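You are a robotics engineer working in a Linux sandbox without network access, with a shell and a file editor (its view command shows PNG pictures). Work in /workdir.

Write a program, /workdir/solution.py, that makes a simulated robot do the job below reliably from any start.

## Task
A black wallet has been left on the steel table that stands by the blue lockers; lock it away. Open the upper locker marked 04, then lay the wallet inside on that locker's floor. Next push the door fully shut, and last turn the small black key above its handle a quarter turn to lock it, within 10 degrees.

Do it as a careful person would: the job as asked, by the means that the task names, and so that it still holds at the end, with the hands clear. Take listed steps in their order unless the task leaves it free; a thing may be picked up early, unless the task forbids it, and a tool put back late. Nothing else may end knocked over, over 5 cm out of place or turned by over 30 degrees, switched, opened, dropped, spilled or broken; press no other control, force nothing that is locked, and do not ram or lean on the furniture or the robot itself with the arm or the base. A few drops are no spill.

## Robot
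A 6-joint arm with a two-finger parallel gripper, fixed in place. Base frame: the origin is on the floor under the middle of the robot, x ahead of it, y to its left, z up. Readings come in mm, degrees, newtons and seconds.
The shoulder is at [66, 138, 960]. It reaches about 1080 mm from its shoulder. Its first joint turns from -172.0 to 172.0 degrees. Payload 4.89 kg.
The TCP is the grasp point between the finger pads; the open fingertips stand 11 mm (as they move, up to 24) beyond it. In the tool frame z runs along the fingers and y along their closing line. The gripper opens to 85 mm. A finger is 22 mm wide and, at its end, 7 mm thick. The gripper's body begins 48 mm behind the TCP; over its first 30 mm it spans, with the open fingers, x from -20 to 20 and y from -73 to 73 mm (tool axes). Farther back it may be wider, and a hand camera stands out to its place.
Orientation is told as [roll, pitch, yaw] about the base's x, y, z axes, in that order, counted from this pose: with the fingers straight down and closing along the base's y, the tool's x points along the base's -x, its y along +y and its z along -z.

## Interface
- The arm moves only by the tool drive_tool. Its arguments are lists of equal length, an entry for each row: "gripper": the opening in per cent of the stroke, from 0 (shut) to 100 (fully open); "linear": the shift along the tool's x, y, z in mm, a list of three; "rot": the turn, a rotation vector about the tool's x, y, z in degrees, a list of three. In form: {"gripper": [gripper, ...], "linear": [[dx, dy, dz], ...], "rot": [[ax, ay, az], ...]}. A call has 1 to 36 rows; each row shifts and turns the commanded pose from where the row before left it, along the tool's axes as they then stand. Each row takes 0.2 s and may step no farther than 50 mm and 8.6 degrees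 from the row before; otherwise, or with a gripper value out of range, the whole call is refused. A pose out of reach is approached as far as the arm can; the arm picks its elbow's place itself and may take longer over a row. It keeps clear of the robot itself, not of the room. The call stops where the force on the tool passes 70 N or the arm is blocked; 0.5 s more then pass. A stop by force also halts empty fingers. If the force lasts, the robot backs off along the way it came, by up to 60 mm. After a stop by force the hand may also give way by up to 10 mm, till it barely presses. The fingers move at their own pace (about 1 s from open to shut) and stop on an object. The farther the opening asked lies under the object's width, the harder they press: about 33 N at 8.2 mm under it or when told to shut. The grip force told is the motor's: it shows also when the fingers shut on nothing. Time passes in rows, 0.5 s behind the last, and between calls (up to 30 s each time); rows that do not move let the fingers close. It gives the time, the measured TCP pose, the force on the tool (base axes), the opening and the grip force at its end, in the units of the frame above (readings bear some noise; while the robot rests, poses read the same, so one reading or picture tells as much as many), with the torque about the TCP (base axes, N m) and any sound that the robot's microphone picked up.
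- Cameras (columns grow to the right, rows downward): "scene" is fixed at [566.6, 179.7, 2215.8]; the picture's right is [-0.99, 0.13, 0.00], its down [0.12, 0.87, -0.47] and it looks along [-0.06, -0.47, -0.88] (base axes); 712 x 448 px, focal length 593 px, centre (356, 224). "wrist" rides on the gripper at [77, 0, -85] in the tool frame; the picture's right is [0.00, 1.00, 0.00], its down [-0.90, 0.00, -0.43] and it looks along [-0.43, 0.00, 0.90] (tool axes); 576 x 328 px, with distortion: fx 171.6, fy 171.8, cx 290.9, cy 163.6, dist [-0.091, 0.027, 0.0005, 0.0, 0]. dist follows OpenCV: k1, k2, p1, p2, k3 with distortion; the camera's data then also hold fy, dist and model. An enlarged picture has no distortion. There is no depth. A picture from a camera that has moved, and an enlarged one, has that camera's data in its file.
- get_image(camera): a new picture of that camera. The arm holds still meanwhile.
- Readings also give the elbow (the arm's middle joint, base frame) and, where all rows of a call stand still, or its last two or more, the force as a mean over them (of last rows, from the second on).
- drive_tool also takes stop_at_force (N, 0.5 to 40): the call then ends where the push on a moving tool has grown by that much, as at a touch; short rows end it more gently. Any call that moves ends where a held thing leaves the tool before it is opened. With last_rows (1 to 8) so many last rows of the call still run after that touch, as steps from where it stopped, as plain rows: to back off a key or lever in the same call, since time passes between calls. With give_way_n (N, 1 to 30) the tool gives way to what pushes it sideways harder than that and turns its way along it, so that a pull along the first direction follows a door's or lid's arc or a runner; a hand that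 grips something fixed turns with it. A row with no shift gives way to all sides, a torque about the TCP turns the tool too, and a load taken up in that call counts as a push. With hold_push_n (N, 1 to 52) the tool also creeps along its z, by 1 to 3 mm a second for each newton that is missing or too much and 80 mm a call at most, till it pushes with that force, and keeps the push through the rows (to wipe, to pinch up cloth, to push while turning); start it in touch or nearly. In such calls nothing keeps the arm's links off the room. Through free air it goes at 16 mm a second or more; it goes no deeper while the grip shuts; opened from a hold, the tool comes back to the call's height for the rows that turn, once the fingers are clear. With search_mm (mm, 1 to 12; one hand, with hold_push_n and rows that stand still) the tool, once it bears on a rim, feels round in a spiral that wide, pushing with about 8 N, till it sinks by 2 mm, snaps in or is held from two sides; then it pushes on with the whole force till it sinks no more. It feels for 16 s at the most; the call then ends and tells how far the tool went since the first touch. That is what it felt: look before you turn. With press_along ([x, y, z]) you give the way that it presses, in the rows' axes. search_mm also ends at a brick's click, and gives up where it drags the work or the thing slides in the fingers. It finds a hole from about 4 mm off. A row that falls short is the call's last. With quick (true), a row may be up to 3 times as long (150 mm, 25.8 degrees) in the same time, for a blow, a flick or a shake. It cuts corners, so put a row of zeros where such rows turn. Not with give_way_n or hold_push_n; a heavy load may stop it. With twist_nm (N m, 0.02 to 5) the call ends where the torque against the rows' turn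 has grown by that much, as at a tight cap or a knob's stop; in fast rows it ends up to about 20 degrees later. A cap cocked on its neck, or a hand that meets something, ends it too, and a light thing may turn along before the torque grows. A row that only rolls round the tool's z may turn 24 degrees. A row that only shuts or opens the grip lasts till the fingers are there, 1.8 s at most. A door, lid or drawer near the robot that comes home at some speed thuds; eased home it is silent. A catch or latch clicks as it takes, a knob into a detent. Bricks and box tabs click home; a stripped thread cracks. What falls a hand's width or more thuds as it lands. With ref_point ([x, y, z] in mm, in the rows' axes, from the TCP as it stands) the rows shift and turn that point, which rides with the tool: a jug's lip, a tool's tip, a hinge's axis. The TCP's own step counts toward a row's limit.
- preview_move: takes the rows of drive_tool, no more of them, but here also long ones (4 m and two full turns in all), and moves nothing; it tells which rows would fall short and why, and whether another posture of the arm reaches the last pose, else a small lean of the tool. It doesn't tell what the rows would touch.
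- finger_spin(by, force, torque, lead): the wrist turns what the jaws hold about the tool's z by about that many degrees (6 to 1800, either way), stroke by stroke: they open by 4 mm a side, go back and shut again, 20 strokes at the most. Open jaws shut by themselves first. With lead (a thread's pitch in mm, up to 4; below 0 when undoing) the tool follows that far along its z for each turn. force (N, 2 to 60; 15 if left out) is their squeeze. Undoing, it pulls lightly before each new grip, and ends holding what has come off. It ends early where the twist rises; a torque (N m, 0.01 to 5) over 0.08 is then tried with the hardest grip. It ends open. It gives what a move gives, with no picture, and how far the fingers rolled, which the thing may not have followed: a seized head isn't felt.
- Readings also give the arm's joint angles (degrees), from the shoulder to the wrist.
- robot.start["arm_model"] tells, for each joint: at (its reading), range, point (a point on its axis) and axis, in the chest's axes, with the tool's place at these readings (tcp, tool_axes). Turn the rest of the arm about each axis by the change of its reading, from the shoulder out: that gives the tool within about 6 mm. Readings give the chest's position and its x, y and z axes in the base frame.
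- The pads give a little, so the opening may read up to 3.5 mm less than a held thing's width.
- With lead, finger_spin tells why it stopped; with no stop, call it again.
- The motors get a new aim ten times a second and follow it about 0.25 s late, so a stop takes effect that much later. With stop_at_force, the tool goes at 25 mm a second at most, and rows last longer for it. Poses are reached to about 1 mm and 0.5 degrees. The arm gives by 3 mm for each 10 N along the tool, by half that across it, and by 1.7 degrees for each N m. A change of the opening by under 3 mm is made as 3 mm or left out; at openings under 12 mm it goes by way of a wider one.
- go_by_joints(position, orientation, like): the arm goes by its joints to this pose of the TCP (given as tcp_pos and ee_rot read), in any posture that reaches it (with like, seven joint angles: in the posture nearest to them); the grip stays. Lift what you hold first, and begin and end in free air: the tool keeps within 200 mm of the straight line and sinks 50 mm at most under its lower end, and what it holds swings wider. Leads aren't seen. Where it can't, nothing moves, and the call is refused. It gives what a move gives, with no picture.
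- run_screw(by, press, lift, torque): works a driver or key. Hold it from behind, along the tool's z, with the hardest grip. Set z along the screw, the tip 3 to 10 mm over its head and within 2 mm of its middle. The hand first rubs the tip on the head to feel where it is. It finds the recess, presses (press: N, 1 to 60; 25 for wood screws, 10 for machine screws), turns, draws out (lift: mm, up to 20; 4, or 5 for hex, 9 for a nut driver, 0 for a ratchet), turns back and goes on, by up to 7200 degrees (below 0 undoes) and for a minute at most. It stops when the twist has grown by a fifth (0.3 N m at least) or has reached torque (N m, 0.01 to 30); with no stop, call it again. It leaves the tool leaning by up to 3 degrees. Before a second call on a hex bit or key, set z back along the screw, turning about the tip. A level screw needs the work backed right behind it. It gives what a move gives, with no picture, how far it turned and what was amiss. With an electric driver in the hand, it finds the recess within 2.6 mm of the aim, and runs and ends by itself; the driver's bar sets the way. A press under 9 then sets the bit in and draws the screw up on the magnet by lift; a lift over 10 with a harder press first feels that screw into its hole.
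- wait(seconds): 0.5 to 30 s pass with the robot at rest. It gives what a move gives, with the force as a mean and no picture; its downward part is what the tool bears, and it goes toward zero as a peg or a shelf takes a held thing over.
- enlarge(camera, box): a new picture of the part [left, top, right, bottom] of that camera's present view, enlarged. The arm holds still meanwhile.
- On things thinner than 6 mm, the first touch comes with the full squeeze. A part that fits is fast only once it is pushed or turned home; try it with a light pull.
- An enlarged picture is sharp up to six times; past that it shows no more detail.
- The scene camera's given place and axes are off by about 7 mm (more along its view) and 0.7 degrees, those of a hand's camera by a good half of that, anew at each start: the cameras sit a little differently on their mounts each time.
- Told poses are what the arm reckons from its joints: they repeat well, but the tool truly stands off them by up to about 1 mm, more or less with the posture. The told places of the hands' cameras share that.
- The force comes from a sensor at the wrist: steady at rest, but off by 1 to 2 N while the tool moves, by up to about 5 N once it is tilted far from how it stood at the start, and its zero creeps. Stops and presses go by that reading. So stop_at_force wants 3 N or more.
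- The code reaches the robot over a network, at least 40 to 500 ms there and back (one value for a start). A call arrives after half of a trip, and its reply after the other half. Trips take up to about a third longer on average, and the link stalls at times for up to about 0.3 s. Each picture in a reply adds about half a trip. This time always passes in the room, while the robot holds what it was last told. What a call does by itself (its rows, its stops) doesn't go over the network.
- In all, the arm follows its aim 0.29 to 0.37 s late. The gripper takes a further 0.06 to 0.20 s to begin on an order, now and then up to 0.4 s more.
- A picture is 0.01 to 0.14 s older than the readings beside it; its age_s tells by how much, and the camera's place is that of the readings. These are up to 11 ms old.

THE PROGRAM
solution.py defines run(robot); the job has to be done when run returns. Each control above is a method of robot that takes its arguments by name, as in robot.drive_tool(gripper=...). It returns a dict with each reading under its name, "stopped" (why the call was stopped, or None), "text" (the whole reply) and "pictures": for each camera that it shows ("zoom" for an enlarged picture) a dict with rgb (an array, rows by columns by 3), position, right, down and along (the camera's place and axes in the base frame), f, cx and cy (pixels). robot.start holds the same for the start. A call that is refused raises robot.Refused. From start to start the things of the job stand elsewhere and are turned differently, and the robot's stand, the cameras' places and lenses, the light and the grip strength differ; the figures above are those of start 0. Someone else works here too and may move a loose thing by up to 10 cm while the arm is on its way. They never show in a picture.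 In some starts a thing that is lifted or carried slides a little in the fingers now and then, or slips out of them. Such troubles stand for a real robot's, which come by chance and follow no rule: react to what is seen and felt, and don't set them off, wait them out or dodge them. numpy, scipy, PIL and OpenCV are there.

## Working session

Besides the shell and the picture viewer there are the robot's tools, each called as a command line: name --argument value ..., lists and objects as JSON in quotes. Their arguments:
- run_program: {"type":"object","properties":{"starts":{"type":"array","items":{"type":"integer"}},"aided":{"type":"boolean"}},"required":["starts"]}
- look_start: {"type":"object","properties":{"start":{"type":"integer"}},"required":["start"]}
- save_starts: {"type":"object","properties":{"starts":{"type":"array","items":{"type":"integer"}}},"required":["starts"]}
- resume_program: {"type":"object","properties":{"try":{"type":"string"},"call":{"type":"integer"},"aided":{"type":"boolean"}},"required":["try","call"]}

Start 0 reads:
t: 0.0
tcp_pos: [510.4, 114.0, 1229.5]
ee_rot: [0.0, 0.0, 0.0]
contact_force: [0.0, 0.0, 0.0]
wrist_torque: [0.0, 0.0, 0.0]
opening: 85.1
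grip_force: 0.0
joint angles: [-2.6, -5.0, 0.0, 82.0, 77.0, 90.0, -2.6]
elbow: [23.9, 8.9, 1383.0]
chest position: [-0.1, -0.0, 959.9]
chest axes: [[1.0, 0.0, 0.0], [0.0, 1.0, 0.0], [0.0, 0.0, 1.0]]
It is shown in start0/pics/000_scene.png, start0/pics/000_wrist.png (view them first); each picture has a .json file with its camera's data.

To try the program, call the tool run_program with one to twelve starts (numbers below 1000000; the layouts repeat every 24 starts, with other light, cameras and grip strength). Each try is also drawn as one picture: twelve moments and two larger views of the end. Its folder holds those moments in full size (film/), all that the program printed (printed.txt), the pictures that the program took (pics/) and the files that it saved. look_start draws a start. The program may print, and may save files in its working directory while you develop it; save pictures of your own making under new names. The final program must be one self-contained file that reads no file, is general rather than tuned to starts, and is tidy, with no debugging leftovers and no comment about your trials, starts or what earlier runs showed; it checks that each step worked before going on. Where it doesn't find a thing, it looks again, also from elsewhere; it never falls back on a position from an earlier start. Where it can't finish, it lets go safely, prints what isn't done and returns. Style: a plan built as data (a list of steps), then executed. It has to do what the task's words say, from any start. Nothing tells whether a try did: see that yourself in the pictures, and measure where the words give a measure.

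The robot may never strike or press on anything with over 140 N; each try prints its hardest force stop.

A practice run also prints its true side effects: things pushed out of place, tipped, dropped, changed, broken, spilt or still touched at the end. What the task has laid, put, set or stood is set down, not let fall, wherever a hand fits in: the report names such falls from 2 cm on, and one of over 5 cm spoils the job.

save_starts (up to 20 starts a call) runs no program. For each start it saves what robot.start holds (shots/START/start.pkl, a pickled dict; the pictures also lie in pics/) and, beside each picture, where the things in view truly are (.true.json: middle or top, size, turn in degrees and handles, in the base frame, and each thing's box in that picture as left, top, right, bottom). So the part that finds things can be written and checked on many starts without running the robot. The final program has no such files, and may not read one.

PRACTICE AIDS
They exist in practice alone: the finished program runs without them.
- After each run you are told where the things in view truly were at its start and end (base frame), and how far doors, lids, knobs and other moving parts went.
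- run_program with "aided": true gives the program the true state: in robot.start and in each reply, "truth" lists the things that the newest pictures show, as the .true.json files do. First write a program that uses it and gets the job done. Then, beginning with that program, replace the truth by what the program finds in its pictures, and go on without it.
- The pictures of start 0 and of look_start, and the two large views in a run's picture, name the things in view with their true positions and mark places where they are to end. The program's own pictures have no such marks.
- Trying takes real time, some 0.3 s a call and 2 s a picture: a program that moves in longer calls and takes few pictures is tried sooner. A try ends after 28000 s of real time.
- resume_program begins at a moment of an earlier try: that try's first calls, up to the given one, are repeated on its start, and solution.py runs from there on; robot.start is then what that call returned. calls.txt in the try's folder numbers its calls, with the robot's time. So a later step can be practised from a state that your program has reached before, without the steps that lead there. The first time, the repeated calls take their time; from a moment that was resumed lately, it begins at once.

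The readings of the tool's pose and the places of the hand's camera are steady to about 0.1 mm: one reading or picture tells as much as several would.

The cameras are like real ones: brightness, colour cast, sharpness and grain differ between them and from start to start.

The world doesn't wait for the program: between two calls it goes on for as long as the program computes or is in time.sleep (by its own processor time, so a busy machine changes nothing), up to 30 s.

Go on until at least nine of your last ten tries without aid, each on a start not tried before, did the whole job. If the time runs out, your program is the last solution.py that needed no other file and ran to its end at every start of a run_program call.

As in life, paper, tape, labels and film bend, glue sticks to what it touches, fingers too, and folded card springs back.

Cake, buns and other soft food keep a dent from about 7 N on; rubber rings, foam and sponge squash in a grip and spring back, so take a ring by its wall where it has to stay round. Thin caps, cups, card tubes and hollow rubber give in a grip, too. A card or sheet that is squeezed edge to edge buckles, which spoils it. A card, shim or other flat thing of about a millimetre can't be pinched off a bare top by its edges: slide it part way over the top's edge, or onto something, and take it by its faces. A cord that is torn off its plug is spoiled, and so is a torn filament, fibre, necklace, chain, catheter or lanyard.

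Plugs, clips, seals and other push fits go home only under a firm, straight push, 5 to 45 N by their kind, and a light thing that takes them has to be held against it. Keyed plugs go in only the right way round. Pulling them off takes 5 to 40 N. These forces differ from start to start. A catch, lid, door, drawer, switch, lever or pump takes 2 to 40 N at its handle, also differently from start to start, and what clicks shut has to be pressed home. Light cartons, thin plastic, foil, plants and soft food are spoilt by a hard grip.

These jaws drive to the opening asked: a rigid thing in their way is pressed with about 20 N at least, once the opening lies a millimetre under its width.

```bash
cd /workdir; ls -laR . | head -50; cat start0/pics/*.json; nproc; free -g; python3 -c "import cv2, numpy, scipy; print(cv2.__version__, numpy.__version__, scipy.__version__)"; python3 --version
```

```text
.:
total 16
drwxr-xr-x  4 agent agent 4096 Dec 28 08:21 .
drwxr-xr-x 22 root  root  4096 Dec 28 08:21 ..
drwxr-xr-x  2 agent agent 4096 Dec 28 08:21 pics
drwxr-xr-x  3 agent agent 4096 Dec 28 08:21 start0

./pics:
total 8
drwxr-xr-x 2 agent agent 4096 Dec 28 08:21 .
drwxr-xr-x 4 agent agent 4096 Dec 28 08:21 ..

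./start0:
total 12
drwxr-xr-x 3 agent agent 4096 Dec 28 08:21 .
drwxr-xr-x 4 agent agent 4096 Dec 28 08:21 ..
drwxr-xr-x 2 agent agent 4096 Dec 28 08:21 pics

./start0/pics:
total 708
drwxr-xr-x 2 agent agent   4096 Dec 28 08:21 .
drwxr-xr-x 3 agent agent   4096 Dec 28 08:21 ..
-rw-r--r-- 1 agent agent    194 Jan  1  1970 000_scene.json
-rw-r--r-- 1 agent agent 477466 Jan  1  1970 000_scene.png
-rw-r--r-- 1 agent agent    264 Jan  1  1970 000_wrist.json
-rw-r--r-- 1 agent agent 227518 Jan  1  1970 000_wrist.png
{"position": [566.6, 179.7, 2215.8], "right": [-0.9911, 0.1328, 0.0], "down": [0.117, 0.8732, -0.4731], "along": [-0.0628, -0.4689, -0.881], "f": 593.0, "cx": 356.0, "cy": 224.0, "age_s": 0.023}{"position": [433.7, 114.7, 1314.5], "right": [-0.0006, 1.0, 0.0003], "down": [0.903, 0.0004, 0.4298], "along": [0.4298, 0.0005, -0.903], "f": 171.6, "cx": 290.9, "cy": 163.6, "fy": 171.8, "dist": [-0.091, 0.027, 0.0005, 0.0, 0], "model": "radial", "age_s": 0.025}2
               total        used        free      shared  buff/cache   available
Mem:               3           0           3           0           0           3
Swap:              0           0           0
4.12.0 2.3.5 1.16.1
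Python 3.13.15
```

View /workdir/start0/pics/000_scene.png

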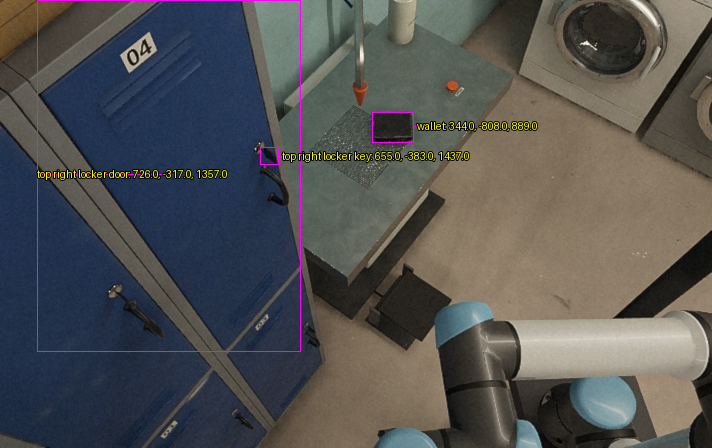

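View /workdir/start0/pics/000_wrist.png

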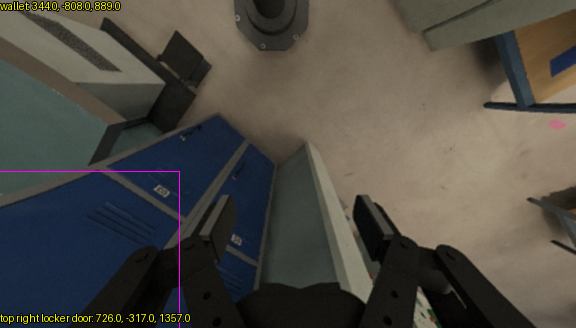

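save_starts --starts '[0,1,2,3,4,5,6,7,8,9,10,11,12,13,14,15,16,17,18,19]'

```text
shots/0: start.pkl, pics/000_scene.true.json, pics/000_wrist.true.json
shots/1: start.pkl, pics/000_scene.true.json, pics/000_wrist.true.json
shots/2: start.pkl, pics/000_scene.true.json, pics/000_wrist.true.json
shots/3: start.pkl, pics/000_scene.true.json, pics/000_wrist.true.json
shots/4: start.pkl, pics/000_scene.true.json, pics/000_wrist.true.json
shots/5: start.pkl, pics/000_scene.true.json, pics/000_wrist.true.json
shots/6: start.pkl, pics/000_scene.true.json, pics/000_wrist.true.json
shots/7: start.pkl, pics/000_scene.true.json, pics/000_wrist.true.json
shots/8: start.pkl, pics/000_scene.true.json, pics/000_wrist.true.json
shots/9: start.pkl, pics/000_scene.true.json, pics/000_wrist.true.json
shots/10: start.pkl, pics/000_scene.true.json, pics/000_wrist.true.json
shots/11: start.pkl, pics/000_scene.true.json, pics/000_wrist.true.json
shots/12: start.pkl, pics/000_scene.true.json, pics/000_wrist.true.json
shots/13: start.pkl, pics/000_scene.true.json, pics/000_wrist.true.json
shots/14: start.pkl, pics/000_scene.true.json, pics/000_wrist.true.json
shots/15: start.pkl, pics/000_scene.true.json, pics/000_wrist.true.json
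shots/16: start.pkl, pics/000_scene.true.json, pics/000_wrist.true.json
shots/17: start.pkl, pics/000_scene.true.json, pics/000_wrist.true.json
shots/18: start.pkl, pics/000_scene.true.json, pics/000_wrist.true.json
shots/19: start.pkl, pics/000_scene.true.json, pics/000_wrist.true.json
```

```bash
cd /workdir; ls -R shots/0; cat shots/0/pics/*.true.json; python3 -c "
import pickle
d=pickle.load(open('shots/0/start.pkl','rb'))
for k,v in d.items():
    if k=='pictures':
        for c,p in v.items():
            print(c,{a:(b.shape if a=='rgb' else b) for a,b in p.items()})
    else: print(k,':',v)
"
```

```text
shots/0:
pics
start.pkl

shots/0/pics:
000_scene.json
000_scene.png
000_scene.true.json
000_wrist.json
000_wrist.png
000_wrist.true.json
{"time_s": 0.0, "things": [{"name": "top right locker door", "centre": [726.0, -317.0, 1357.0], "handles": [[624.0, -352.0, 1338.0]], "moves": "turns", "axis": [0.0, 0.0, -1.0], "pivot": [812.0, -221.0, 1358.0], "now": 0.0, "shut_open": [0.0, 105.0], "box": [37, 0, 300, 351]}, {"name": "wallet", "centre": [344.0, -808.0, 889.0], "size": [110.0, 92.0, 18.0], "yaw": -7.0, "tilt": 0, "foot_top_z": [880.0, 898.0], "box": [372, 112, 413, 142]}, {"name": "top right locker key", "centre": [655.0, -383.0, 1437.0], "handles": [[633.0, -361.0, 1442.0]], "moves": "turns", "axis": [-0.71, 0.71, 0.0], "pivot": [652.0, -380.0, 1442.0], "now": 0.0, "shut_open": [90.0, 0.0], "box": [260, 147, 278, 164]}]}{"time_s": 0.0, "things": [{"name": "top right locker door", "centre": [726.0, -317.0, 1357.0], "handles": [[624.0, -352.0, 1338.0]], "moves": "turns", "axis": [0.0, 0.0, -1.0], "pivot": [812.0, -221.0, 1358.0], "now": 0.0, "shut_open": [0.0, 105.0], "box": [-1114, 171, 179, 961]}, {"name": "wallet", "centre": [344.0, -808.0, 889.0], "size": [110.0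, 92.0, 18.0], "yaw": -7.0, "tilt": 0, "foot_top_z": [880.0, 898.0], "box": [-795, -213, -275, 28]}, {"name": "top right locker key", "centre": [655.0, -383.0, 1437.0], "handles": [[633.0, -361.0, 1442.0]], "moves": "turns", "axis": [-0.71, 0.71, 0.0], "pivot": [652.0, -380.0, 1442.0], "now": 0.0, "shut_open": [90.0, 0.0]}]}stopped : None
text : t: 0.0
tcp_pos: [510.4, 114.0, 1229.5]
ee_rot: [0.0, 0.0, 0.0]
contact_force: [0.0, 0.0, 0.0]
wrist_torque: [0.0, 0.0, 0.0]
opening: 85.1
grip_force: 0.0
joint angles: [-2.6, -5.0, 0.0, 82.0, 77.0, 90.0, -2.6]
elbow: [23.9, 8.9, 1383.0]
chest position: [-0.1, -0.0, 959.9]
chest axes: [[1.0, 0.0, 0.0], [0.0, 1.0, 0.0], [0.0, 0.0, 1.0]]
t : 0.0
tcp_pos : [510.4, 114.0, 1229.5]
ee_rot : [0.0, 0.0, 0.0]
contact_force : [0.0, 0.0, 0.0]
wrist_torque : [0.0, 0.0, 0.0]
opening : 85.1
grip_force : 0.0
joint angles : [-2.6, -5.0, 0.0, 82.0, 77.0, 90.0, -2.6]
elbow : [23.9, 8.9, 1383.0]
chest position : [-0.1, -0.0, 959.9]
chest axes : [[1.0, 0.0, 0.0], [0.0, 1.0, 0.0], [0.0, 0.0, 1.0]]
scene {'position': array([ 566.6,  179.7, 2215.8]), 'right': array([-0.9911,  0.1328,  0.    ]), 'down': array([ 0.117 ,  0.8732, -0.4731]), 'along': array([-0.0628, -0.4689, -0.881 ]), 'f': 593.0, 'cx': 356.0, 'cy': 224.0, 'age_s': 0.023, 'rgb': (448, 712, 3)}
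wrist {'position': array([ 433.7,  114.7, 1314.5]), 'right': array([-6.e-04,  1.e+00,  3.e-04]), 'down': array([9.030e-01, 4.000e-04, 4.298e-01]), 'along': array([ 4.298e-01,  5.000e-04, -9.030e-01]), 'f': 171.6, 'cx': 290.9, 'cy': 163.6, 'fy': 171.8, 'dist': array([-0.091 ,  0.027 ,  0.0005,  0.    ,  0.    ]), 'model': 'radial', 'age_s': 0.025, 'rgb': (328, 576, 3)}
arm_model : {'at': [-2.59, -4.97, 0.0, 81.98, 77.0, 89.97, -2.6], 'range': [[-170.0, 170.0], [-95.0, 112.0], [0.0, 0.0], [2.0, 164.0], [-66.0, 273.0], [-170.0, 170.0], [-175.0, 175.0]], 'point': [[60.0, 0.0, 0.0], [66.2, 137.9, 0.0], [66.2, 137.9, 0.0], [23.5, 8.7, 423.4], [405.1, -8.6, 511.5], [410.8, 118.3, 511.5], [510.7, 113.8, 411.5]], 'axis': [[0.0, 0.0, 1.0], [0.0452, 0.999, 0.0], [0.0, 0.0, 0.0], [0.0452, 0.999, 0.0], [-0.0452, -0.999, 0.0], [-0.999, 0.0452, 0.0], [0.0, 0.0006, -1.0]], 'slides': [False, False, False, False, False, False, False], 'tcp': [510.7, 113.9, 269.5], 'tool_axes': [[-1.0, -0.0002, 0.0], [-0.0002, 1.0, 0.0006], [0.0, 0.0006, -1.0]]}
```

save_starts --starts '[20,21,22,23,24,25,26,27,28,29,30,31,32,33,34,35,36,37,38,39]'

```text
shots/20: start.pkl, pics/000_scene.true.json, pics/000_wrist.true.json
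shots/21: start.pkl, pics/000_scene.true.json, pics/000_wrist.true.json
shots/22: start.pkl, pics/000_scene.true.json, pics/000_wrist.true.json
shots/23: start.pkl, pics/000_scene.true.json, pics/000_wrist.true.json
shots/24: start.pkl, pics/000_scene.true.json, pics/000_wrist.true.json
shots/25: start.pkl, pics/000_scene.true.json, pics/000_wrist.true.json
shots/26: start.pkl, pics/000_scene.true.json, pics/000_wrist.true.json
shots/27: start.pkl, pics/000_scene.true.json, pics/000_wrist.true.json
shots/28: start.pkl, pics/000_scene.true.json, pics/000_wrist.true.json
shots/29: start.pkl, pics/000_scene.true.json, pics/000_wrist.true.json
shots/30: start.pkl, pics/000_scene.true.json, pics/000_wrist.true.json
shots/31: start.pkl, pics/000_scene.true.json, pics/000_wrist.true.json
shots/32: start.pkl, pics/000_scene.true.json, pics/000_wrist.true.json
shots/33: start.pkl, pics/000_scene.true.json, pics/000_wrist.true.json
shots/34: start.pkl, pics/000_scene.true.json, pics/000_wrist.true.json
shots/35: start.pkl, pics/000_scene.true.json, pics/000_wrist.true.json
shots/36: start.pkl, pics/000_scene.true.json, pics/000_wrist.true.json
shots/37: start.pkl, pics/000_scene.true.json, pics/000_wrist.true.json
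shots/38: start.pkl, pics/000_scene.true.json, pics/000_wrist.true.json
shots/39: start.pkl, pics/000_scene.true.json, pics/000_wrist.true.json
```

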